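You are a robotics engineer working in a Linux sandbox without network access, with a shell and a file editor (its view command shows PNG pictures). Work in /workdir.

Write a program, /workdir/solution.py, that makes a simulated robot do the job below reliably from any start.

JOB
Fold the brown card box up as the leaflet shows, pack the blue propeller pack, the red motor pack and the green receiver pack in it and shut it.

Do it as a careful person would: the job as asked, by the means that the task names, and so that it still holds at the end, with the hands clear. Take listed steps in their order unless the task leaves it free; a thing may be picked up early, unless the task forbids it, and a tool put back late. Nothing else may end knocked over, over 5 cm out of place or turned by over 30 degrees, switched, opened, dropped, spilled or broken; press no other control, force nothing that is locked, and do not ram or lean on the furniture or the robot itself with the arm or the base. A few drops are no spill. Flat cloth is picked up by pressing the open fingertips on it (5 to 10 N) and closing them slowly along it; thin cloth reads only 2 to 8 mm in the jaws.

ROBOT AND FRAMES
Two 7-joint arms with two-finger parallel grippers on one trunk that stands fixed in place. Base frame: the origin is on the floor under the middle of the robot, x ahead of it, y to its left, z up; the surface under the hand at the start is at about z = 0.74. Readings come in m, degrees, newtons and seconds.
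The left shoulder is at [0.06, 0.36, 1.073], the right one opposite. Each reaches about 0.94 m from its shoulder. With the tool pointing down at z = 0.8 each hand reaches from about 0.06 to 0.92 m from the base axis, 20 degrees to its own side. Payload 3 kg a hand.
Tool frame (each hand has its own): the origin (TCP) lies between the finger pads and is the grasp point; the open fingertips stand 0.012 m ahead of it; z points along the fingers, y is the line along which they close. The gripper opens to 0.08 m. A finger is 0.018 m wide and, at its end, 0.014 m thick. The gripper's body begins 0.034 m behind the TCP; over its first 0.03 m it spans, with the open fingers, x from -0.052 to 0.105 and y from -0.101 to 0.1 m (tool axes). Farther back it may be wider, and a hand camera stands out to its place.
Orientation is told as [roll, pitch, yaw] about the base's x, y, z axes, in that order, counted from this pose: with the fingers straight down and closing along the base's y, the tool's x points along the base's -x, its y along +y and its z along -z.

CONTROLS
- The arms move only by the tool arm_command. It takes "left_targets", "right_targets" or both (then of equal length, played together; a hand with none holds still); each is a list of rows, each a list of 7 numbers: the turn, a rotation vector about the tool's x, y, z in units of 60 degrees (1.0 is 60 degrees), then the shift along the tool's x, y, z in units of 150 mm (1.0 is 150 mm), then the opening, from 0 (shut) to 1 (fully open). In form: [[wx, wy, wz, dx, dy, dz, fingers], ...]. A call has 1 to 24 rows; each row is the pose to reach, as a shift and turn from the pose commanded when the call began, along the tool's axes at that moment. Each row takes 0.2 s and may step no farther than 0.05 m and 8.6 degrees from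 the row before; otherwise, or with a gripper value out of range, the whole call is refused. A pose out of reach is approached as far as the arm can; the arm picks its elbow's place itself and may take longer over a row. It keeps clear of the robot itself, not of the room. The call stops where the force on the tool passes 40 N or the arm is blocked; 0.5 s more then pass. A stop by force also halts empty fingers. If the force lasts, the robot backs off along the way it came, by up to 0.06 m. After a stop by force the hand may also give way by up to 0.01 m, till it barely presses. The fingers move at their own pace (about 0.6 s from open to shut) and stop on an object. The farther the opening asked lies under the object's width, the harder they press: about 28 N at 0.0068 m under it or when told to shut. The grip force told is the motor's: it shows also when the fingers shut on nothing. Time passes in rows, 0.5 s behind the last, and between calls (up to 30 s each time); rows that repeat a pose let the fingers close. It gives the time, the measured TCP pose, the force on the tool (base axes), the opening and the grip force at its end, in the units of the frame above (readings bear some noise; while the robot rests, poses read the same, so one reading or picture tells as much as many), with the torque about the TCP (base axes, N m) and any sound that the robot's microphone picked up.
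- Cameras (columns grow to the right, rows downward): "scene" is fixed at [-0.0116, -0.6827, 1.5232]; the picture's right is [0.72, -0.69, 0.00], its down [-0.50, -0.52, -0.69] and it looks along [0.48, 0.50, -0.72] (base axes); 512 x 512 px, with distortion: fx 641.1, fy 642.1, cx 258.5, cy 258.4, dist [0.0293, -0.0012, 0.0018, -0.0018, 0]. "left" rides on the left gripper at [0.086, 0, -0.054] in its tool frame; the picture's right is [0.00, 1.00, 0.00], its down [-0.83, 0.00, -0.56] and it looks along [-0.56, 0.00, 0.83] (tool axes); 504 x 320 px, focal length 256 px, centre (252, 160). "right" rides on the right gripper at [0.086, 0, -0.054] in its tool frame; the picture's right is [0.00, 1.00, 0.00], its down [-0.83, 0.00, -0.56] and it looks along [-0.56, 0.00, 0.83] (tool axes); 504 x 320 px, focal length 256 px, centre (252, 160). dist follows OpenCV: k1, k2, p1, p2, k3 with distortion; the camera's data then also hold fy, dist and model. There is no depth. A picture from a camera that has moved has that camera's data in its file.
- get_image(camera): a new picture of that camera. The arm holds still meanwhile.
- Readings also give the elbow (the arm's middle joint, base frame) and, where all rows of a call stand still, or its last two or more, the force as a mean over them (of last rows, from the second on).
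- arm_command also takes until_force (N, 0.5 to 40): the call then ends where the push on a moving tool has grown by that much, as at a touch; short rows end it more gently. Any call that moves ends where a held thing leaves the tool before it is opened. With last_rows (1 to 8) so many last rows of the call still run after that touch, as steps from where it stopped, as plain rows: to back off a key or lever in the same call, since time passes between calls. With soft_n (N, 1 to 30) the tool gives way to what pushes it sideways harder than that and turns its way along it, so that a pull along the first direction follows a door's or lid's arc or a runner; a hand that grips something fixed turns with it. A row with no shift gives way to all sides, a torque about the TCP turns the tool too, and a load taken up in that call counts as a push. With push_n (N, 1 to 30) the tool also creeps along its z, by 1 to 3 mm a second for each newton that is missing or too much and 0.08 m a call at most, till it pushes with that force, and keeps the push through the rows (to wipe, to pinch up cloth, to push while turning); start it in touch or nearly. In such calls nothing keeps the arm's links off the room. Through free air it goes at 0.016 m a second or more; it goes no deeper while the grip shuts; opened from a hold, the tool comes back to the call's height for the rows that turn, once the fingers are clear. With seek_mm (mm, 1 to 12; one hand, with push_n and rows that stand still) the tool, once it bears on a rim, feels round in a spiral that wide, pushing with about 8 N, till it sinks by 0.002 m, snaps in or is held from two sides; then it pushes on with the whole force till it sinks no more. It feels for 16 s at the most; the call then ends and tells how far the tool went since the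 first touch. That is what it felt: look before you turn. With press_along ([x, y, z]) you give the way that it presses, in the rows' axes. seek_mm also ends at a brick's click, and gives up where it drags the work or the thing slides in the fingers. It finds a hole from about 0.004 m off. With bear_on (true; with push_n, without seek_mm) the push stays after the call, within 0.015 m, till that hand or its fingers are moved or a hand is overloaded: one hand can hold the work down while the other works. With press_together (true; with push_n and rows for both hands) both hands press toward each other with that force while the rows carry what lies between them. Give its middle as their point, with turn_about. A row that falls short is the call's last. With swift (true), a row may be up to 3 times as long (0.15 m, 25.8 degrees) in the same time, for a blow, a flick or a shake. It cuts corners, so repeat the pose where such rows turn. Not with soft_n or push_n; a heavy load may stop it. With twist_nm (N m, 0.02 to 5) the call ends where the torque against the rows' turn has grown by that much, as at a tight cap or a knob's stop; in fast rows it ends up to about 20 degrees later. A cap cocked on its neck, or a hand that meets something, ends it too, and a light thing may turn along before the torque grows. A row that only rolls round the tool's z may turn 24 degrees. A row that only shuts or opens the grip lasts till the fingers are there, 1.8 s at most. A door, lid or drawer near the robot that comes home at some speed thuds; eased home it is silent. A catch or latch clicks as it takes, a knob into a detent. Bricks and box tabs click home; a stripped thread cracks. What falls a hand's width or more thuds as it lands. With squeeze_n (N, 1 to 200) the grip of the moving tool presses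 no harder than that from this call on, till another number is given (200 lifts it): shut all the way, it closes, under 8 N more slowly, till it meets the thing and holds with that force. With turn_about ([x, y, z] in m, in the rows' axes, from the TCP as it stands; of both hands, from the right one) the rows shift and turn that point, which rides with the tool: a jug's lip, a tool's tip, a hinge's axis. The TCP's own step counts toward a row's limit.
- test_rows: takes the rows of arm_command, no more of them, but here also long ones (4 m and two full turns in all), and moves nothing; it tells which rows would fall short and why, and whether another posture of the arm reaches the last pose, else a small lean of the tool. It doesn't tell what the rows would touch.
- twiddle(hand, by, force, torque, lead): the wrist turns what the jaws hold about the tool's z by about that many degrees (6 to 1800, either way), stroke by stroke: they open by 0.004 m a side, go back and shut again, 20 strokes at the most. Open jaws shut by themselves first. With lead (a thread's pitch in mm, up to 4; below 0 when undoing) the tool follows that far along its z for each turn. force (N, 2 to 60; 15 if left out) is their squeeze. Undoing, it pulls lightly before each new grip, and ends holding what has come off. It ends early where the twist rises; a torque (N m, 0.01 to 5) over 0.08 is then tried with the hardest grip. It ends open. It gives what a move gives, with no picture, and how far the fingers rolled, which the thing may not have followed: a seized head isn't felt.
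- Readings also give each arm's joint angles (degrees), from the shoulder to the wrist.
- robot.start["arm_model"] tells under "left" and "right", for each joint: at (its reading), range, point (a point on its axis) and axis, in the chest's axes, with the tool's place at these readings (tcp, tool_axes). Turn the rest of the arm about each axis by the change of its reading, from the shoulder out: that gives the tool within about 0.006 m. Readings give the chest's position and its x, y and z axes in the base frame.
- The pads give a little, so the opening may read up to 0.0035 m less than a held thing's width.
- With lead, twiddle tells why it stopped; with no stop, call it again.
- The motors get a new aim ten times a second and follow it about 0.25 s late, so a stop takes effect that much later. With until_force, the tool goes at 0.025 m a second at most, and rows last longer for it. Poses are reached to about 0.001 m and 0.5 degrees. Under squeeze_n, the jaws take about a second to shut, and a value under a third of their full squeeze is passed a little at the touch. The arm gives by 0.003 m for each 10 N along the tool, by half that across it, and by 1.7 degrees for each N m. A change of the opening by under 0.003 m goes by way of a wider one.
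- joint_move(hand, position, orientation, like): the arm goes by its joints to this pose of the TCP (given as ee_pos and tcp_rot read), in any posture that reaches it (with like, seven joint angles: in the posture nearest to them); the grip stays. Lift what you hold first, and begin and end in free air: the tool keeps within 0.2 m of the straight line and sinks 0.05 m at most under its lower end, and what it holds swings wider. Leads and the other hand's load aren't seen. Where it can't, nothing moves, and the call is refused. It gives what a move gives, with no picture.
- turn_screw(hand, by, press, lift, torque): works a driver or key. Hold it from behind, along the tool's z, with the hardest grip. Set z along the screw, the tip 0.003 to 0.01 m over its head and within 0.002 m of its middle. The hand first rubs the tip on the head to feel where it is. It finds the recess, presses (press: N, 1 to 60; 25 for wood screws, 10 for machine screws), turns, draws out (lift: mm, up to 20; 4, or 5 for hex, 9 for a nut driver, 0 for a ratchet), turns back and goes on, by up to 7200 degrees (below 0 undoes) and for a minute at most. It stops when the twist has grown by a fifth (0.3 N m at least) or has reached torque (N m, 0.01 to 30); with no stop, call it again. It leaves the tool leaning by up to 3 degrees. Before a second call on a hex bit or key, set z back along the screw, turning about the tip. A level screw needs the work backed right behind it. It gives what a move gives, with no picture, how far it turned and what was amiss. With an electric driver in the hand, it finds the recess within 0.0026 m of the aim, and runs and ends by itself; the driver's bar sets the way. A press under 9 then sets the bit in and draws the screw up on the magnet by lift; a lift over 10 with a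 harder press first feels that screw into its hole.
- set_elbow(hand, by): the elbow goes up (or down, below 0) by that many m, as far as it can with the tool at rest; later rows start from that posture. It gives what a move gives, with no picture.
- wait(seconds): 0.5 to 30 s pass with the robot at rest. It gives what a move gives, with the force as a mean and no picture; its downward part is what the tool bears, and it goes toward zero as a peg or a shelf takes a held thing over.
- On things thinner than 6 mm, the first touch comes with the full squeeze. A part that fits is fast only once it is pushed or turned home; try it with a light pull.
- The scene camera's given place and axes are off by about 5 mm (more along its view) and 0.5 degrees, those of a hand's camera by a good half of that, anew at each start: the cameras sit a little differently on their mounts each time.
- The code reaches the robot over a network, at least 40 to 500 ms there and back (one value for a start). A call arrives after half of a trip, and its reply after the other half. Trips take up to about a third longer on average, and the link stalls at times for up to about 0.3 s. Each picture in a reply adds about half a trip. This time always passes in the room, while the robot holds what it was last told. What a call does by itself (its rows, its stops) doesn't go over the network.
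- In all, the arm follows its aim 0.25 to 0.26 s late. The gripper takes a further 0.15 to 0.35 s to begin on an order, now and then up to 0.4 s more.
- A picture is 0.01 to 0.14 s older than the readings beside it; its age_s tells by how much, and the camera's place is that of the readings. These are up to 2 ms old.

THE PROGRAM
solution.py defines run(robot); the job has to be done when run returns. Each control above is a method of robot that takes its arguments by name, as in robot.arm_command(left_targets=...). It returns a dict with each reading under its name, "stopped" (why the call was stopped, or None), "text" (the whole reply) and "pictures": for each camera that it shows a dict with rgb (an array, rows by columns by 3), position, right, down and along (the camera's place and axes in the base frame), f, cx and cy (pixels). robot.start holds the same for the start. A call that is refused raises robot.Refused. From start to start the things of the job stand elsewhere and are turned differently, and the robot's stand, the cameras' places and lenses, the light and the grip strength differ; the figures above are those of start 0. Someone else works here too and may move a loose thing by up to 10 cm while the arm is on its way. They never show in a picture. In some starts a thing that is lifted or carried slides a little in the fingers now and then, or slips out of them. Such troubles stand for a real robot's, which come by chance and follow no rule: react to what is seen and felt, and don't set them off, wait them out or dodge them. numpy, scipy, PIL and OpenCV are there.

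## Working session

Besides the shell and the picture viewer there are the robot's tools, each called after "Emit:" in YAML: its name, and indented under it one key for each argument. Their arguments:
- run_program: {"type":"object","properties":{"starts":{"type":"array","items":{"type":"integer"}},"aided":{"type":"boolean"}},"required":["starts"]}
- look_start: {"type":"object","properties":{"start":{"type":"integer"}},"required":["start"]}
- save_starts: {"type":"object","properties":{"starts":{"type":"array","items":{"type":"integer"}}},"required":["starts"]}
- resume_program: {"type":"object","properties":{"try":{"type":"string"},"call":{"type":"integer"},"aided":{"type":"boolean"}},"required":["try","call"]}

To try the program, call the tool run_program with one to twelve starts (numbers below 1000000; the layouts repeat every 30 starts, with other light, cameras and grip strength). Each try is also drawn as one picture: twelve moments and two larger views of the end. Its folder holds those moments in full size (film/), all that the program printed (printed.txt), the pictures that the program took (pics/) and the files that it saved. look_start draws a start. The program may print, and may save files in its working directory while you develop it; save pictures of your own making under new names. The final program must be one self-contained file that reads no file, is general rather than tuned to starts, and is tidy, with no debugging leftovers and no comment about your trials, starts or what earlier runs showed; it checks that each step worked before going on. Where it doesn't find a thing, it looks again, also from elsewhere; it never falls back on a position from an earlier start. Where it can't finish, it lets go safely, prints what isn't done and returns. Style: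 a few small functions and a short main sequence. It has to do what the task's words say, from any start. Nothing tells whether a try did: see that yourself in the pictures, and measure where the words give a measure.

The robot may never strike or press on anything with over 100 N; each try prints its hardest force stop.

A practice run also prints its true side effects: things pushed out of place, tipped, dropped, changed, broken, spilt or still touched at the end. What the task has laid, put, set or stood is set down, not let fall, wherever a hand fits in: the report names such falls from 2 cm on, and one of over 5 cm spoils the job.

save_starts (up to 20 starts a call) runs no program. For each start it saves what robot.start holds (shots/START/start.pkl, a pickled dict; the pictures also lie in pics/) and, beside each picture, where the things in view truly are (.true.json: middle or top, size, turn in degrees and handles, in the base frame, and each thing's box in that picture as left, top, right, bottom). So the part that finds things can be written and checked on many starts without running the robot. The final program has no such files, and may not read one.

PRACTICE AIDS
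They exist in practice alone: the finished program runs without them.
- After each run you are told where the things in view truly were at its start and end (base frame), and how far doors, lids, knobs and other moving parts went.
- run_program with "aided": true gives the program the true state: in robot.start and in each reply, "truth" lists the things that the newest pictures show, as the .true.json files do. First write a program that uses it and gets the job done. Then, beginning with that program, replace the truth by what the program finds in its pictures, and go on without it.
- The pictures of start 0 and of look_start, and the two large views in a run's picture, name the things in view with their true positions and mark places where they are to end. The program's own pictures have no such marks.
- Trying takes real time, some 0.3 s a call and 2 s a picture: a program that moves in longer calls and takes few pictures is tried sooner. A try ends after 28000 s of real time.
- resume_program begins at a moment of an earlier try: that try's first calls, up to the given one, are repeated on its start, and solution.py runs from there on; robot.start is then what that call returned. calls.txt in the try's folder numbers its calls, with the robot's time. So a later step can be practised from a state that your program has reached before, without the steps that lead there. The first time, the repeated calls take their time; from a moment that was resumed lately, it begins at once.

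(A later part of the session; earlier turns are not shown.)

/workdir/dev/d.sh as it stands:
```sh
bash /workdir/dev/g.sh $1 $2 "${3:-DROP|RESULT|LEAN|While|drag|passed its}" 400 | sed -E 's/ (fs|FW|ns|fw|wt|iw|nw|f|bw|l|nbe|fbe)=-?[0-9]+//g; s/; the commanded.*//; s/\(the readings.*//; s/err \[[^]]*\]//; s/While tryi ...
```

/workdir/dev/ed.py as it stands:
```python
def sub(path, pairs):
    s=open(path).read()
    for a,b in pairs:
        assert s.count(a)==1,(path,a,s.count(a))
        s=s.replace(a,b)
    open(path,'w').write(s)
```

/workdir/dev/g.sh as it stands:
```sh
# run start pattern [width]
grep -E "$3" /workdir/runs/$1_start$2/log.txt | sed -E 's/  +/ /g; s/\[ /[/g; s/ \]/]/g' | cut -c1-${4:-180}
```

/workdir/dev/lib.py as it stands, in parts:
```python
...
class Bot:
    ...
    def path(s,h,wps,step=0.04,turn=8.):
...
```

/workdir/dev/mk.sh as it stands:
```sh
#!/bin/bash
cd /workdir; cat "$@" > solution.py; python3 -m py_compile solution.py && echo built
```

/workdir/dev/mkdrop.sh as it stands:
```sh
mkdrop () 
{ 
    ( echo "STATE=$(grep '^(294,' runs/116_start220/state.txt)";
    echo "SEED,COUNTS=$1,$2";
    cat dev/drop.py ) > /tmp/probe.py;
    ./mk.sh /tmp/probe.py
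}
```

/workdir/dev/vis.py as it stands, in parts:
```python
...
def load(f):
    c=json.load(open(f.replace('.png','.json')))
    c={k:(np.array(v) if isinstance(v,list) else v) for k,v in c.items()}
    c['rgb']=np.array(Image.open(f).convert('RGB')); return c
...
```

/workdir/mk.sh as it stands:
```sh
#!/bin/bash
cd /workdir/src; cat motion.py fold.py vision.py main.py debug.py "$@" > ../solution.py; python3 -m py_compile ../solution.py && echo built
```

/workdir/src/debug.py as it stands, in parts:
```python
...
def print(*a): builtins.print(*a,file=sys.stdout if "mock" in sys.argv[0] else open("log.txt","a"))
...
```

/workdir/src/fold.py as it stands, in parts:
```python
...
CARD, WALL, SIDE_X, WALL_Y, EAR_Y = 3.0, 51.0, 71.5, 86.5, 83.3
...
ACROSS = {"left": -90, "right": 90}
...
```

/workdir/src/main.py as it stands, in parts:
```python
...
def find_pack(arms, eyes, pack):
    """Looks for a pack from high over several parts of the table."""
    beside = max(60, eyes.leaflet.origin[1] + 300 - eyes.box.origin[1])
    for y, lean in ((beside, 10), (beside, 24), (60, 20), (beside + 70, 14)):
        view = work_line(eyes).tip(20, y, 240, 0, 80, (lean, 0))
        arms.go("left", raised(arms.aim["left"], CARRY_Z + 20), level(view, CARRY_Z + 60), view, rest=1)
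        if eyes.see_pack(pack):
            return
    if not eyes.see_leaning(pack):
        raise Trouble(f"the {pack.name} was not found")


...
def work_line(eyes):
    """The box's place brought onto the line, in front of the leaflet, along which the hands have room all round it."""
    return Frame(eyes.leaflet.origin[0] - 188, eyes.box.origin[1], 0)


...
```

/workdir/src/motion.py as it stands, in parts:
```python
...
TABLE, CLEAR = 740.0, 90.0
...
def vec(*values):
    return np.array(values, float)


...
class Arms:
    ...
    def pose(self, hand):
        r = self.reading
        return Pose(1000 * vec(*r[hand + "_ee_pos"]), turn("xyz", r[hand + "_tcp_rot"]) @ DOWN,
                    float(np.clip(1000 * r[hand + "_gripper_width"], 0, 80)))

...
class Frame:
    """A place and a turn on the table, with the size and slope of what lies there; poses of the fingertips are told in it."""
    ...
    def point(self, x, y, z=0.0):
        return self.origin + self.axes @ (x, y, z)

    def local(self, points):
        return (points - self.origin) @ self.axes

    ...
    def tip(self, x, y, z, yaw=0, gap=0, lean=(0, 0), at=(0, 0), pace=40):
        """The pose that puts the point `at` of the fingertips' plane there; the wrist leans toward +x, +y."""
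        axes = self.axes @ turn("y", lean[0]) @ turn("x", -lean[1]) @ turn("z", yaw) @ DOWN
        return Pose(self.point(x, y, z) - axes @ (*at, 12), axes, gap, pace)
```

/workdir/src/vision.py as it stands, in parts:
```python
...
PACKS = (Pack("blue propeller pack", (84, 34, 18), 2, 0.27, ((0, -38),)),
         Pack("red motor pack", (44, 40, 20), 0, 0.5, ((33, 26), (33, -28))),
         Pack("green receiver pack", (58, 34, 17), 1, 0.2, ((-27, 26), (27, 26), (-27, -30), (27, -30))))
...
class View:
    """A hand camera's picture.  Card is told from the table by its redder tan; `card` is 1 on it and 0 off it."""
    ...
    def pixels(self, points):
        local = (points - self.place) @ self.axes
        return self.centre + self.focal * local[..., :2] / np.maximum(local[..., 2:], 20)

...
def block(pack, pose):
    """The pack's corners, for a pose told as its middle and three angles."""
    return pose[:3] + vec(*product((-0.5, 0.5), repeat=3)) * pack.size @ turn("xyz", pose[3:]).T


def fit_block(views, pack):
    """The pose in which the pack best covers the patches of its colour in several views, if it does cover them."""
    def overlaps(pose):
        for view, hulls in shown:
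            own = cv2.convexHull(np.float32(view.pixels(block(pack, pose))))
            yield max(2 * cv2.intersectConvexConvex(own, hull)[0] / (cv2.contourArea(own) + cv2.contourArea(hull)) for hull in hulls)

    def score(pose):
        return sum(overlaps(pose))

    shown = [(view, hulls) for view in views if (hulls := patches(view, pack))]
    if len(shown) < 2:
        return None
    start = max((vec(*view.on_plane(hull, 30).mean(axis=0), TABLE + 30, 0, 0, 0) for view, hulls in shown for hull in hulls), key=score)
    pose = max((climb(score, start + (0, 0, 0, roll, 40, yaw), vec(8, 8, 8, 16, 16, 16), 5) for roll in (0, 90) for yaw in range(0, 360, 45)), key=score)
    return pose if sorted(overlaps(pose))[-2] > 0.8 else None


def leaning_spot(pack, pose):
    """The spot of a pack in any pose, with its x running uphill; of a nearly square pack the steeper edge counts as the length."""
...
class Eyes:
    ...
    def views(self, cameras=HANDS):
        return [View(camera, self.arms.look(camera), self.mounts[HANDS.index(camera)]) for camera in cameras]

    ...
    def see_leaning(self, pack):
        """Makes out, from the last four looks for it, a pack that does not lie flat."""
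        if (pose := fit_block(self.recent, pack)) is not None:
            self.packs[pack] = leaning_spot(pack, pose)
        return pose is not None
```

```bash
cd /workdir; bash dev/d.sh 123 220 "DROP|RESULT|LEAN|While|drag:98[23]|passed its"
```

```text
DROP blue propeller pack 39 92 [71.4 117.2 17.] yaw-14.0 tilt90 top34
RESULT ok [2.3 -28.3 20.] yaw-1.0 tilt90 top37
DROP blue propeller pack 84 49 [94.1 46.2 45.] yaw-1.0 tilt90 top90
LEAN True [98.4 43.2] 148 [68.2 34. 84.5] 64 true [94.1 46.2 45.] -1.0 90 [0.74, 0.83]
LEAN True [97.8 43.7] 149 [69.4 34. 86.4] 63 true [94.1 46.2 45.] -1.0 90 [0.74, 0.83]
W: the blue propeller pack is not in the fingers
LEAN True [116.6 33.4] -134 [28.4 34. 78.7] 86 true [110.7 36.2 42.] -31.0 90 [0.74, 0.824]
LEAN True [115.3 33.9] -131 [25.7 34. 79.9] 87 true [110.7 36.2 42.] -31.0 90 [0.74, 0.824]
RESULT ok [0.1 -38.4 12.] yaw180.0 tilt0 top21
DROP blue propeller pack 40 97 [57.3 135.6 9.] yaw162.0 tilt180 top18
RESULT ok [-0.1 -34.6 12.] yaw179.0 tilt180 top21
DROP blue propeller pack 79 33 [124.8 68.7 9.] yaw100.0 tilt0 top18
RESULT ok [-1.4 -37.3 12.] yaw178.0 tilt0 top21
DROP red motor pack 79 40 [91.3 58.7 20.] yaw-95.0 tilt90 top40
LEAN True [95.9 58.7] 178 [34.2 40. 47.2] 70 true [91.3 58.7 20.] -95.0 90 [0.74, 0.78]
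LEAN True [95.6 58.8] 176 [37.6 40. 51.8] 64 true [91.3 58.7 20.] -95.0 90 [0.74, 0.78]
RESULT ok [36.4 26.3 23.] yaw-93.0 tilt90 top43
DROP red motor pack 59 81 [36.2 53. 25.] yaw95.0 tilt90 top47
LEAN True [36.8 53.4] -94 [29.5 40. 50.5] 86 true [36.2 53. 25.] 95.0 90 [0.743, 0.787]
LEAN True [37.3 53.2] -94 [29.2 40. 49.] 86 true [36.2 53. 25.] 95.0 90 [0.743, 0.787]
[265] drag:982 L[1.4 -13.9 40.2] g0.0/21 F[-1 0 0] b[-3 -3 -1]0 
RESULT ok [29.7 25.2 13.] yaw91.0 tilt180 top23
DROP red motor pack -37 83 [-19.9 158.9 10.] yaw-91.0 tilt0 top20
RESULT ok [33.4 26.5 13.] yaw1.0 tilt0 top23
DROP red motor pack 76 44 [90.3 70.1 20.] yaw-98.0 tilt90 top40
LEAN True [95.3 71.4] -170 [41.6 40. 47.] 70 true [90.3 70.1 20.] -98.0 90 [0.74, 0.78]
LEAN True [95.8 71.4] -167 [42.8 40. 45.3] 70 true [90.3 70.1 20.] -98.0 90 [0.74, 0.78]
W: the red motor pack is not in the fingers
LEAN True [101.7 48.] 170 [38. 44. 33.] 65 true [87.8 51.3 20.] -102.0 90 [0.74, 0.78]
LEAN True [100.1 48.1] 162 [44.6 40. 40.4] 63 true [87.8 51.3 20.] -102.0 90 [0.74, 0.78]
W: the red motor pack is not in the fingers
LEAN True [100.3 47.8] 158 [43.7 40. 36.7] 64 true [87.4 51.3 20.] -102.0 90 [0.74, 0.78]
W: the red motor pack is not in the fingers
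LEAN True [94.8 49.1] 164 [40.8 40. 46.7] 65 true [87.3 51.3 20.] -102.0 90 [0.74, 0.78]
W: the red motor pack is not in the fingers
LEAN True [89.4 70.3] 176 [40.6 40. 46.9] 67 true [82.7 71.4 20.] -85.0 90 [0.74, 0.78]
LEAN True [88.7 72.] -167 [37.7 40. 45.3] 70 true [82.7 71.4 20.] -85.0 90 [0.74, 0.78]
W: the red motor pack is not in the fingers
LEAN True [98.1 50.] 172 [37.9 44. 33.3] 68 true [85.8 53.3 20.] -95.0 90 [0.74, 0.78]
LEAN True [96.7 49.8] 171 [36.8 44. 35.4] 68 true [85.8 53.3 20.] -95.0 90 [0.74, 0.78]
W: the red motor pack is not in the fingers
LEAN True [95.5 50.3] 172 [37.9 44. 40.3] 68 true [86.6 53.3 20.] -97.0 90 [0.74, 0.78]
W: the red motor pack is not in the fingers
RESULT FAIL could not pack the red motor pack [85.4 72.7 20.] yaw-87.0 tilt90 top40
```

```bash
cd /workdir; cat dev/lean.py; ls runs/123_start220 | head -20; ls runs/123_start220/pics | head -5; head -c 600 runs/123_start220/views.jsonl; grep -c LEAN runs/1{19,20,21,22,23}_start220/log.txt
```

```text
import sys,glob,json,time,numpy as np
from PIL import Image
exec(''.join(open('/workdir/src/'+f).read() for f in('motion.py','fold.py','vision.py','main.py')))
np.set_printoptions(precision=1,suppress=True)
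d='/workdir/runs/116_start220'
st=eval(open(d+'/state.txt').readlines()[-1]); mounts=np.array(st[2])
fs=sorted(glob.glob(d+'/pics/*_left.png'))
def V(f):
    j=json.load(open(f[:-4]+'.json')); j['rgb']=np.array(Image.open(f).convert('RGB')); return View('left',j,mounts[0])
for k in (0,6,12):
    sel=fs[-5-k:-1-k]; vs=[V(f) for f in sel]; print([v.place.round() for v in vs])
    t=time.time(); p=fit_block(vs,PACKS[0]); s=leaning_spot(PACKS[0],p); print(p,time.time()-t,s.yaw,s.size,s.slope)
im=[]
for v in vs:
    a=v.rgb.copy(); cv2.polylines(a,[np.int32(cv2.convexHull(np.float32(v.pixels(block(PACKS[0],p))))*16)],True,(255,255,0),1,shift=4); im.append(a)
Image.fromarray(np.vstack([np.hstack(im[:2]),np.hstack(im[2:])])).save('/tmp/m.png')
for l in open(d+'/views.jsonl'): last=json.loads(l)
print([t for t in last['truth'] if 'blue' in t['name']])
calls.txt
film
film.png
joints.txt
log.txt
pics
printed.txt
solution.py
state.txt
views.jsonl
344_right.json
344_right.png
347_left.json
347_left.png
355_left.json
{"n": 3, "cam": "left", "truth": [{"name": "brown card box", "centre": [0.354, 0.017, 0.741], "size": [0.143, 0.173, 0.003], "yaw": 179.0, "tilt": 0, "foot_top_z": [0.74, 0.743]}, {"name": "blue propeller pack", "centre": [0.491, 0.138, 0.749], "size": [0.084, 0.034, 0.018], "yaw": -90.0, "tilt": 0, "foot_top_z": [0.74, 0.758]}, {"name": "brown card box inside", "top": [0.354, 0.015, 0.743], "size": [0.116, 0.136], "yaw": 179.0}, {"name": "red motor pack", "centre": [0.542, 0.076, 0.75], "size": [0.044, 0.04, 0.02], "yaw": -159.0, "tilt": 0, "foot_top_z": [0.74, 0.76]}, {"name": "green receiveruns/119_start220/log.txt:0
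runs/120_start220/log.txt:10
runs/121_start220/log.txt:4
runs/122_start220/log.txt:6
runs/123_start220/log.txt:19
```

```bash
cd /workdir; cat > dev/lean2.py <<'EOF'
import sys,glob,json,time,re,pickle,os,numpy as np
from PIL import Image
exec(''.join(open('/workdir/src/'+f).read() for f in('motion.py','fold.py','vision.py','main.py')))
np.set_printoptions(precision=0,suppress=True)
def cases(runs):
  for run in runs:
    d=glob.glob(f'/workdir/runs/{run}_start*')[0]
    vj=[json.loads(l) for l in open(d+'/views.jsonl')]
    fs=sorted(glob.glob(d+'/pics/*.png'),key=lambda f:int(os.path.basename(f).split('_')[0]))
    calls=[l for l in open(d+'/calls.txt')]
    fs=fs[-len(vj):]
    assert all(v['cam'] in f for v,f in zip(vj,fs)),run
    states=[eval(l) for l in open(d+'/state.txt')]
    n=0
    for l in open(d+'/log.txt'):
        if m:=re.match(r'SEE\[(\d+)\]',l): n=int(m[1])
        if l.startswith('LEAN'):
            sel=[(v,f) for v,f in zip(vj,fs) if v['n']<=n and v['tag'][0]=='pack'][-4:]
            st=[s for s in states if s[0]<=n][-1]; pack=[p for p in PACKS if p.name==sel[-1][0]['tag'][1]][0]
            def V(f):
                j=json.load(open(f[:-4]+'.json')); j['rgb']=np.array(Image.open(f).convert('RGB')); return View('left',j,np.array(st[2])[0])
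            t=[t for v,_ in sel for t in v['truth'] if t['name']==pack.name][-1]
            yield run,n,pack,[V(f) for _,f in sel],np.array(st[1]),t
if __name__=='__main__':
  ims=[]
  for run,n,pack,vs,shape,t in cases(sys.argv[1:]):
    box=Frame(*shape[:3]); t0=time.time()
    p=fit_block(vs,pack,box) if fit_block.__code__.co_argcount>2 else fit_block(vs,pack)
    if p is None: print(run,n,'none'); continue
    s=leaning_spot(pack,p); print(run,n,pack.name[:4],'err',p[:3]-1000*vec(*t['centre']),'yaw',round(s.yaw),vec(*s.size),'slope',round(s.slope),'| true',box.local(1000*vec(*t['centre'])),t['yaw'],t['tilt'],round(1000*t['foot_top_z'][1]-740),'%.1fs'%(time.time()-t0))
    row=[]
    for v in vs:
        c=v.pixels(p[:3]); M=np.float32([[3,0,-3*c[0]+100],[0,3,-3*c[1]+100]]); a=cv2.warpAffine(v.rgb,M,(200,200))
        cv2.polylines(a,[np.int32(cv2.convexHull(np.float32((v.pixels(block(pack,p))-c)*3+100))*16)],True,(255,255,0),1,shift=4); row.append(a)
    ims.append(np.hstack(row))
  ims=ims[::2][-12:]; ims+= [0*ims[0]]*(len(ims)%2)
  Image.fromarray(np.hstack([np.vstack(ims[::2]),np.vstack(ims[1::2])])).save('/tmp/m.png')
EOF
python3 dev/lean2.py 120 121 122 123
```

```text
120 23 blue err [ 1. -0. -1.] yaw -33 [85. 34. 74.] slope 3 | true [-33.  81.  63.] -34.0 5 75 0.9s
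120 33 blue err [ 2. -1. -1.] yaw -34 [86. 34. 77.] slope 7 | true [-33.  81.  63.] -34.0 5 75 0.8s
120 225 blue err [ 1. -1. -2.] yaw -26 [73. 34. 85.] slope 52 | true [53. 39. 45.] -32.0 55 87 0.9s
120 235 blue err [ 1. -1. -4.] yaw -26 [76. 34. 84.] slope 50 | true [53. 39. 45.] -32.0 55 87 1.0s
120 255 blue err [ 1. -1. -4.] yaw -18 [56. 34. 82.] slope 62 | true [50. 28. 44.] -17.0 61 85 1.1s
120 348 red  err [ 3. -1. -4.] yaw -73 [43. 44. 74.] slope 8 | true [18. 82. 64.] 18.0 3 76 0.8s
120 358 red  err [ 3. -1. -4.] yaw -164 [48. 40. 76.] slope 13 | true [18. 82. 64.] 18.0 3 76 0.7s
120 422 gree err [ 3. -1. -4.] yaw -173 [59. 34. 68.] slope 3 | true [66. 40. 61.] -170.0 171 74 0.9s
120 432 gree err [ 4. -2. -6.] yaw -173 [59. 34. 67.] slope 3 | true [66. 40. 61.] -170.0 171 74 1.1s
120 451 gree err [0. 0. 4.] yaw -174 [61. 34. 79.] slope 11 | true [66. 40. 60.] -169.0 171 74 1.3s
121 110 blue err [ 12.  -5. -19.] yaw -81 [18. 34. 65.] slope 90 | true [115.  15.  42.] -150.0 90 84 1.0s
121 146 blue err [0. 0. 2.] yaw 108 [28. 34. 87.] slope 86 | true [115.  15.  42.] -16.0 90 84 0.9s
121 156 blue err [  8.  -4. -11.] yaw 105 [23. 34. 74.] slope 88 | true [115.  15.  42.] -16.0 90 84 0.9s
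121 183 blue err [  9.  -4. -14.] yaw 98 [18. 34. 70.] slope 90 | true [115.  16.  42.] 10.0 90 84 0.9s
122 23 blue err [ 3. -1. -3.] yaw 150 [85. 34. 74.] slope 4 | true [57. 76. 63.] -30.0 4 75 1.0s
122 33 blue err [ 3. -1. -5.] yaw 150 [85. 34. 72.] slope 4 | true [57. 76. 63.] -30.0 4 75 0.7s
122 70 blue err [ 1. -1. -1.] yaw 12 [66. 34. 80.] slope 53 | true [47. 50. 42.] 13.0 51 81 0.6s
122 80 blue err [-1. -0.  3.] yaw 13 [64. 34. 85.] slope 55 | true [47. 50. 42.] 13.0 51 81 0.7s
122 200 blue err [ 3. -3. -7.] yaw 92 [20. 34. 80.] slope 89 | true [24. 37. 45.] -116.0 90 87 0.8s
122 210 blue err [ 3. -3. -9.] yaw 92 [21. 34. 78.] slope 89 | true [24. 37. 45.] -116.0 90 87 0.8s
123 51 blue err [ 4. -3. -6.] yaw 148 [68. 34. 85.] slope 64 | true [94. 46. 45.] -1.0 90 90 1.1s
123 61 blue err [ 4. -3. -4.] yaw 149 [69. 34. 86.] slope 63 | true [94. 46. 45.] -1.0 90 90 0.7s
123 82 blue err [ 6. -3. -6.] yaw -134 [28. 34. 79.] slope 86 | true [111.  36.  42.] -31.0 90 84 0.6s
123 92 blue err [ 5. -2. -5.] yaw -131 [26. 34. 80.] slope 87 | true [111.  36.  42.] -31.0 90 84 0.6s
123 201 red  err [ 5. -0.  3.] yaw 178 [34. 40. 47.] slope 70 | true [91. 59. 20.] -95.0 90 40 0.8s
123 211 red  err [4. 0. 8.] yaw 176 [38. 40. 52.] slope 64 | true [91. 59. 20.] -95.0 90 40 1.0s
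123 250 red  err [1. 0. 2.] yaw -94 [29. 40. 50.] slope 86 | true [36. 53. 25.] 95.0 90 47 0.8s
123 260 red  err [1. 0. 0.] yaw -94 [29. 40. 49.] slope 86 | true [36. 53. 25.] 95.0 90 47 0.8s
123 334 red  err [5. 1. 0.] yaw -170 [42. 40. 47.] slope 70 | true [90. 70. 20.] -98.0 90 40 1.3s
123 344 red  err [ 5.  1. -2.] yaw -167 [43. 40. 45.] slope 70 | true [90. 70. 20.] -98.0 90 40 1.0s
123 363 red  err [ 14.  -3. -10.] yaw 170 [38. 44. 33.] slope 65 | true [88. 51. 20.] -102.0 90 40 0.9s
123 373 red  err [12. -3. -6.] yaw 162 [45. 40. 40.] slope 63 | true [88. 51. 20.] -102.0 90 40 0.8s
123 392 red  err [ 13.  -3. -10.] yaw 158 [44. 40. 37.] slope 64 | true [87. 51. 20.] -102.0 90 40 0.6s
123 411 red  err [ 8. -2.  1.] yaw 164 [41. 40. 47.] slope 65 | true [87. 51. 20.] -102.0 90 40 0.8s
123 430 red  err [ 7. -1.  1.] yaw 176 [41. 40. 47.] slope 67 | true [83. 71. 20.] -85.0 90 40 1.0s
123 440 red  err [6. 1. 0.] yaw -167 [38. 40. 45.] slope 70 | true [83. 71. 20.] -85.0 90 40 0.7s
123 459 red  err [ 13.  -2. -10.] yaw 172 [38. 44. 33.] slope 68 | true [86. 53. 20.] -95.0 90 40 0.6s
123 469 red  err [11. -2. -8.] yaw 171 [37. 44. 35.] slope 68 | true [86. 53. 20.] -95.0 90 40 0.6s
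123 488 red  err [ 9. -2. -4.] yaw 172 [38. 44. 40.] slope 68 | true [87. 53. 20.] -97.0 90 40 1.0s
```

View /tmp/m.png

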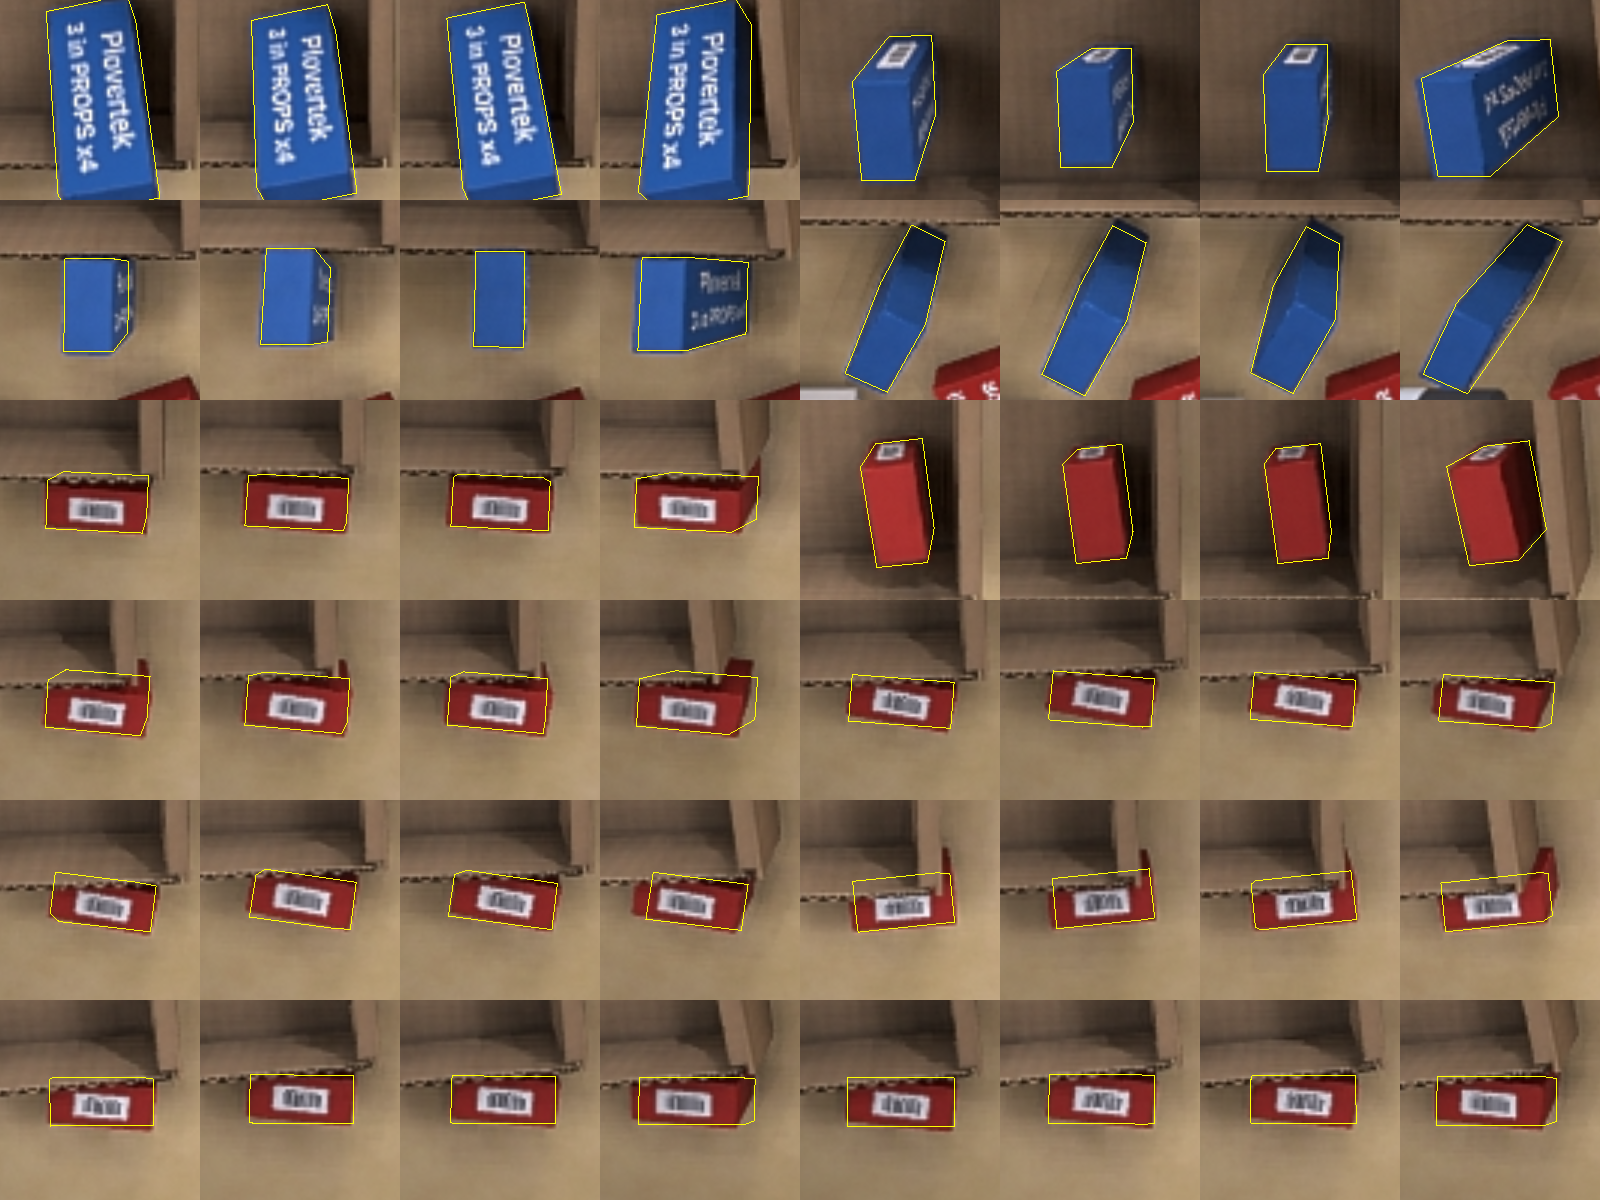

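```bash
cd /workdir; cat > /tmp/e.py <<'EOF'
import sys; sys.path.insert(0,'/workdir/dev')
from ed import sub
sub('src/vision.py',[('''def fit_block(views, pack):
    """The pose in which the pack best covers the patches of its colour in several views, if it does cover them."""
    def overlaps(pose):
        for view, hulls in shown:
            own = cv2.convexHull(np.float32(view.pixels(block(pack, pose))))
            yield max(2 * cv2.intersectConvexConvex(own, hull)[0] / (cv2.contourArea(own) + cv2.contourArea(hull)) for hull in hulls)

    def score(pose):
        return sum(overlaps(pose))
''','''def walls_between(box, *points):
    """The corners of those of the tray's walls that have one of the two points on either side."""
    corners = vec((-SIDE_X, -EAR_Y), (-SIDE_X, EAR_Y), (SIDE_X, EAR_Y), (SIDE_X, -EAR_Y))
    return [vec(box.point(*start), box.point(*end), box.point(*end, WALL), box.point(*start, WALL))
            for start, end in zip(corners, corners[1:]) if np.prod((box.local(points)[:, :2] - start) @ (start + end)) < 0]


def fit_block(views, pack, box):
    """The pose in which the pack best covers the patches of its colour in several views, if it does cover them."""
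    def overlaps(pose):
        for view, hulls in shown:
            own = cv2.convexHull(np.float32(view.pixels(block(pack, pose))))
            hidden = sum(cv2.intersectConvexConvex(own, np.float32(view.pixels(wall)))[0] for wall in walls_between(box, view.place, pose[:3]))
            common, area = max((cv2.intersectConvexConvex(own, hull)[0], cv2.contourArea(hull)) for hull in hulls)
            yield 2 * common / (max(common, cv2.contourArea(own) - hidden) + area)

    def score(pose):
        return sum(overlaps(pose)) - 0.03 * max(0, TABLE - block(pack, pose)[:, 2].min())
'''),('fit_block(self.recent, pack)','fit_block(self.recent, pack, self.box)')])
EOF
python3 /tmp/e.py; python3 dev/lean2.py 120 121 122 123
```

```text
120 23 blue err [ 2. -1. -0.] yaw -34 [86. 34. 79.] slope 9 | true [-33.  81.  63.] -34.0 5 75 2.3s
120 33 blue err [ 2. -1.  0.] yaw -34 [86. 34. 79.] slope 9 | true [-33.  81.  63.] -34.0 5 75 2.3s
120 225 blue err [ 0. -0. -1.] yaw -25 [73. 34. 87.] slope 52 | true [53. 39. 45.] -32.0 55 87 2.9s
120 235 blue err [-1.  0.  1.] yaw -26 [73. 34. 89.] slope 53 | true [53. 39. 45.] -32.0 55 87 2.9s
120 255 blue err [ 1. -1. -2.] yaw -17 [55. 34. 84.] slope 63 | true [50. 28. 44.] -17.0 61 85 2.4s
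120 348 red  err [ 3. -1. -3.] yaw -164 [47. 40. 76.] slope 9 | true [18. 82. 64.] 18.0 3 76 2.5s
120 358 red  err [ 2. -1. -3.] yaw -163 [47. 40. 76.] slope 8 | true [18. 82. 64.] 18.0 3 76 2.5s
120 422 gree err [ 5. -2. -8.] yaw 8 [59. 34. 66.] slope 3 | true [66. 40. 61.] -170.0 171 74 2.8s
120 432 gree err [ 5. -2. -7.] yaw 8 [59. 34. 66.] slope 2 | true [66. 40. 61.] -170.0 171 74 2.8s
120 451 gree err [ 5. -2. -7.] yaw 9 [59. 34. 65.] slope 2 | true [66. 40. 60.] -169.0 171 74 2.7s
121 110 blue err [ 1. -1.  0.] yaw 99 [23. 34. 85.] slope 88 | true [115.  15.  42.] -150.0 90 84 2.3s
121 146 blue err [0. 0. 2.] yaw 108 [28. 34. 87.] slope 86 | true [115.  15.  42.] -16.0 90 84 2.4s
121 156 blue err [ 1. -0.  1.] yaw -100 [26. 34. 86.] slope 87 | true [115.  15.  42.] -16.0 90 84 2.3s
121 183 blue err [0. 0. 2.] yaw 107 [28. 34. 87.] slope 86 | true [115.  16.  42.] 10.0 90 84 2.2s
122 23 blue err [ 3. -1. -3.] yaw 150 [85. 34. 74.] slope 4 | true [57. 76. 63.] -30.0 4 75 2.3s
122 33 blue err [ 3. -1. -5.] yaw 150 [85. 34. 71.] slope 3 | true [57. 76. 63.] -30.0 4 75 2.4s
122 70 blue err [-0. -0.  1.] yaw 12 [65. 34. 83.] slope 54 | true [47. 50. 42.] 13.0 51 81 2.1s
122 80 blue err [ 1. -1. -0.] yaw 12 [66. 34. 81.] slope 53 | true [47. 50. 42.] 13.0 51 81 2.0s
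122 200 blue err [ 2. -2. -2.] yaw 97 [23. 34. 86.] slope 88 | true [24. 37. 45.] -116.0 90 87 2.3s
122 210 blue err [ 1. -2. -2.] yaw 94 [23. 34. 86.] slope 88 | true [24. 37. 45.] -116.0 90 87 2.0s
123 51 blue err [ 1. -2.  0.] yaw 148 [68. 34. 91.] slope 64 | true [94. 46. 45.] -1.0 90 90 2.9s
123 61 blue err [ 0. -2.  1.] yaw 148 [68. 34. 92.] slope 64 | true [94. 46. 45.] -1.0 90 90 3.1s
123 82 blue err [ 1. -1.  1.] yaw -131 [29. 34. 86.] slope 86 | true [111.  36.  42.] -31.0 90 84 2.5s
123 92 blue err [ 1. -0.  1.] yaw -132 [29. 34. 86.] slope 86 | true [111.  36.  42.] -31.0 90 84 2.6s
123 201 red  err [-2.  0.  2.] yaw 175 [20. 40. 44.] slope 90 | true [91. 59. 20.] -95.0 90 40 2.3s
123 211 red  err [-2.  0.  2.] yaw 176 [20. 40. 44.] slope 90 | true [91. 59. 20.] -95.0 90 40 1.5s
123 250 red  err [1. 0. 2.] yaw -94 [29. 40. 50.] slope 86 | true [36. 53. 25.] 95.0 90 47 1.2s
123 260 red  err [1. 0. 0.] yaw -94 [29. 40. 49.] slope 86 | true [36. 53. 25.] 95.0 90 47 1.0s
123 334 red  err [-3. -0.  4.] yaw 167 [23. 40. 46.] slope 89 | true [90. 70. 20.] -98.0 90 40 1.5s
123 344 red  err [-1. -1.  4.] yaw 172 [25. 44. 45.] slope 83 | true [90. 70. 20.] -98.0 90 40 1.4s
123 363 red  err [ 6. -1.  4.] yaw 168 [37. 40. 48.] slope 65 | true [88. 51. 20.] -102.0 90 40 1.5s
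123 373 red  err [-3.  1.  2.] yaw 169 [20. 40. 44.] slope 90 | true [88. 51. 20.] -102.0 90 40 1.6s
123 392 red  err [-3.  0.  3.] yaw -11 [20. 40. 45.] slope 90 | true [87. 51. 20.] -102.0 90 40 1.5s
123 411 red  err [-4.  1.  6.] yaw 176 [25. 40. 49.] slope 88 | true [87. 51. 20.] -102.0 90 40 1.3s
123 430 red  err [-1.  1.  8.] yaw -168 [32. 40. 52.] slope 80 | true [83. 71. 20.] -85.0 90 40 2.3s
123 440 red  err [0. 1. 6.] yaw -160 [38. 40. 52.] slope 76 | true [83. 71. 20.] -85.0 90 40 2.1s
123 459 red  err [-3.  0.  5.] yaw -4 [20. 40. 47.] slope 90 | true [86. 53. 20.] -95.0 90 40 1.6s
123 469 red  err [ 5. -1.  4.] yaw 172 [36. 40. 49.] slope 68 | true [86. 53. 20.] -95.0 90 40 1.5s
123 488 red  err [-4.  1.  6.] yaw -19 [31. 40. 49.] slope 86 | true [87. 53. 20.] -97.0 90 40 1.7s
```

```bash
cd /workdir; cat > /tmp/e.py <<'EOF'
import sys; sys.path.insert(0,'/workdir/dev')
from ed import sub
sub('src/main.py',[('''    for y, lean in ((beside, 10), (beside, 24), (60, 20), (beside + 70, 14)):
        view = work_line(eyes).tip(20, y, 240, 0, 80, (lean, 0))
''','''    for x, y, yaw, lean in ((20, beside, 0, 10), (20, beside, 0, 24), (20, 60, 0, 20), (20, beside + 70, 0, 14), (100, 90, ACROSS["left"], 0)):
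        view = work_line(eyes).tip(x, y, 250 - x / 2, yaw, 80, (lean, 0))
''')])
EOF
python3 /tmp/e.py; . dev/mkdrop.sh; mkdrop 14 "(2,6,5)"
```

```text
built
```

Emit:
resume_program:
  try: "116_start220"
  call: 294
  aided: true

```text
start 220: the program ran to its end; ended at 1257 s after 362 calls; force stops 0; side effects: green receiver pack was let fall 4 cm into its place; picture: runs/124_start220/film.png
truly, at the start (base frame, m): brown card box middle [0.391, -0.208, 0.741], turned -174.0 degrees; blue propeller pack middle [0.362, 0.103, 0.749], turned 23.0 degrees; brown card box inside top [0.392, -0.209, 0.743], turned -174.0 degrees; red motor pack middle [0.542, 0.076, 0.75], turned -159.0 degrees; green receiver pack middle [0.574, 0.143, 0.748], turned 0.0 degrees; box leaflet middle [0.635, -0.201, 0.873], turned -90.0 degrees; brown card box left side middle [0.488, -0.197, 0.741], turned to -0.0 degrees (shut 90.0, open 0.0); brown card box left back ear middle [0.5, -0.308, 0.741], turned to 0.0 degrees (shut 90.0, open 0.0); brown card box back wall middle [0.404, -0.319, 0.741], turned to -0.0 degrees (shut 90.0, open 0.0); brown card box left front ear middle [0.475, -0.085, 0.741], turned to -0.0 degrees (shut 90.0, open 0.0); brown card box front wall middle [0.379, -0.096, 0.741], turned to -0.0 degrees (shut 90.0, open 0.0); brown card box right side middle [0.295, -0.218, 0.741], turned to -0.0 degrees (shut 90.0, open 0.0); brown card box right back ear middle [0.307, -0.329, 0.741], turned to 0.0 degrees (shut 90.0, open 0.0); brown card box left lid wing middle [0.502, -0.419, 0.741], turned to 0.0 degrees (shut 90.0, open 0.0); brown card box wall top middle [0.376, -0.067, 0.741], turned to -0.0 degrees (shut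 90.0, open 0.0); brown card box lid middle [0.415, -0.426, 0.741], turned to 0.0 degrees (shut 90.0, open 0.0)
truly, at the end (base frame, m): brown card box middle [0.328, 0.037, 0.741], turned -176.0 degrees; blue propeller pack middle [0.337, -0.009, 0.752], turned 8.0 degrees; brown card box inside top [0.328, 0.036, 0.743], turned -176.0 degrees; red motor pack middle [0.357, 0.056, 0.753], turned 101.0 degrees; green receiver pack middle [0.296, 0.057, 0.751], turned 98.0 degrees; brown card box left lid wing middle [0.411, -0.158, 0.817], turned to 89.0 degrees (shut 90.0, open 0.0); brown card box lid flap middle [0.35, -0.249, 0.852], turned to 48.5 degrees (shut 90.0, open 0.0); brown card box lid middle [0.344, -0.169, 0.798], turned to -1.7 degrees (shut 90.0, open 0.0); brown card box right lid wing middle [0.277, -0.169, 0.817], turned to 89.3 degrees (shut 90.0, open 0.0); brown card box wall top middle [0.321, 0.12, 0.793], turned to 86.0 degrees (shut 90.0, open 0.0); brown card box left front ear middle [0.364, 0.124, 0.768], turned to 89.6 degrees (shut 90.0, open 0.0); brown card box front wall middle [0.321, 0.124, 0.767], turned to 89.4 degrees (shut 90.0, open 0.0); brown card box inner wall middle [0.322, 0.117, 0.768], turned to 93.2 degrees (shut 90.0, open 0.0); brown card box left back ear middle [0.378, -0.043, 0.768], turned to 89.5 degrees (shut 90.0, open 0.0); brown card box right front ear middle [0.279, 0.117, 0.768], turned to 89.6 degrees (shut 90.0, open 0.0); brown card box left side middle [0.4, 0.043, 0.767], turned to 88.9 degrees (shut 90.0, open 0.0)
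truly, parts that move: brown card box left side turns from 90 (shut) to 0 (open) degrees: -0 at the start, -0 to 89 on the way, 88.9 at the end; brown card box left back ear turns from 90 (shut) to 0 (open) degrees: 0 at the start, 0 to 89.7 on the way, 89.5 at the end; brown card box back wall turns from 90 (shut) to 0 (open) degrees: -0 at the start, -0 to 31.8 on the way, 26.2 at the end; brown card box left front ear turns from 90 (shut) to 0 (open) degrees: -0 at the start, -0 to 89.6 on the way, 89.6 at the end; brown card box front wall turns from 90 (shut) to 0 (open) degrees: -0 at the start, -0 to 89.5 on the way, 89.4 at the end; brown card box right side turns from 90 (shut) to 0 (open) degrees: -0 at the start, -0 to 89 on the way, 88.9 at the end; brown card box right back ear turns from 90 (shut) to 0 (open) degrees: 0 at the start, 0 to 88.6 on the way, 83.1 at the end; brown card box left lid wing turns from 90 (shut) to 0 (open) degrees: 0 at the start, 0 to 89.2 on the way, 89 at the end
```

```bash
cd /workdir; bash dev/d.sh 124 220 "DROP|RESULT|LEAN|While|drag:99[1-2]|passed its"
```

```text
DROP blue propeller pack 79 29 [104. 19.7 42.] yaw148.0 tilt90 top84
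LEAN True [104.7 18.3] 148 [23.2 34. 85.] 87 true [104. 19.7 42.] 148.0 90 [0.74, 0.824]
LEAN True [104.4 18.4] 150 [22.6 34. 84.9] 87 true [104. 19.7 42.] 148.0 90 [0.74, 0.824]
RESULT ok [-0.9 -35.8 12.] yaw-1.0 tilt0 top21
DROP blue propeller pack 29 81 [26.4 81.7 63.] yaw-20.0 tilt5 top75
LEAN True [27.1 81.3] -20 [84.6 34. 73.8] 2 true [26.4 81.7 63.] -20.0 5 [0.792, 0.815]
LEAN True [28. 80.6] 160 [84.3 34. 72.7] 1 true [26.4 81.7 63.] -20.0 5 [0.792, 0.815]
RESULT ok [0.5 -38.7 12.] yaw0.0 tilt0 top21
DROP red motor pack 70 60 [89.8 68.7 20.] yaw-79.0 tilt90 top40
RESULT ok [31.2 27.3 23.] yaw-90.0 tilt90 top43
DROP red motor pack -25 76 [-27.9 47.9 13.] yaw-2.0 tilt0 top23
RESULT ok [-27.9 47.9 13.] yaw-2.0 tilt0 top23
DROP red motor pack 84 24 [139.9 0.7 10.] yaw78.0 tilt180 top20
W: the red motor pack slipped out of the fingers
RESULT ok [32.2 34.2 13.] yaw90.0 tilt180 top23
RESULT FAIL the fingers met something on their way round the red motor pack [33.3 40.2 13.] yaw91.0 tilt180 top23
RESULT FAIL the fingers met something on their way round the red motor pack [32.8 33.8 13.] yaw91.0 tilt180 top23
RESULT FAIL the fingers met something on their way round the red motor pack [33.4 33.1 13.] yaw91.0 tilt180 top23
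DROP green receiver pack -47 76 [-34.3 59.3 32.] yaw93.0 tilt90 top61
LEAN True [-34. 57.5] 97 [21.5 34. 62.6] 86 true [-34.3 59.3 32.] 93.0 90 [0.743, 0.801]
LEAN True [-32.8 57.8] 103 [23. 34. 63.3] 86 true [-34.3 59.3 32.] 93.0 90 [0.743, 0.801]
[303] drag:991 L[-1.4 -15.2 49.1] g0.0/21 F[1 0 0] b[-1 -1 0]0 
RESULT ok [-33.1 21.4 11.] yaw95.0 tilt180 top20
RESULT FAIL the fingers met something on their way round the green receiver pack [-34.1 22.4 11.] yaw95.0 tilt180 top20
RESULT FAIL the fingers met something on their way round the green receiver pack [-33.3 22. 11.] yaw96.0 tilt180 top20
RESULT FAIL the fingers met something on their way round the green receiver pack [-32.3 22.6 11.] yaw96.0 tilt180 top20
RESULT FAIL the fingers met something on their way round the green receiver pack [-34. 22. 11.] yaw97.0 tilt180 top20
[359] drag:991 L[0.3 -15. 23.1] g0.3/21 F[0 2 4] b[-5 -8 0]-0 
```

```bash
cd /workdir; ./mk.sh; python3 dev/mock.py 0 7 13 21 2>&1 | tail -8; ./mk.sh; cat dev/tr.sh
```

```text
built
0 2241 square[ 414. -162.] slide[414. -83.] b0/0 room36  r0/180 room104  g0/0 room19 
7 2440 r0/0 room44 ->[ 50. 280.]-90 room18 b0/0 room89 ->[-20. 280.]-90 room11 square[ 358. -147.] shove57 slide[358.  15.] b0/0 room11{'g': 11}  r0/0 room18  g0/180 room31 
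13 2447 r0/0 room29 ->[ 50. 290.]-90 room19 b0/180 room81 ->[-20. 340.]-270 room18 square[ 364. -158.] shove68 slide[364.  15.] b0/180 room18  r0/0 room19  g0/180 room33 
21 2297 square[ 514. -112.] slide[514. -20.] b0/180 room42  r0/0 room74  g0/90 room20 ->[-168.  288.]-180 room51 g0/180 room20 
built
# troubles of a run
for d in /workdir/runs/$1_*; do echo "== $(basename $d)"; grep -n "^While\|^Not done\|^The \|Error" $d/log.txt | sed 's/While trying to //' | cut -c1-${2:-170}; grep -A12 Traceback $d/printed.txt | tail -4; done
```

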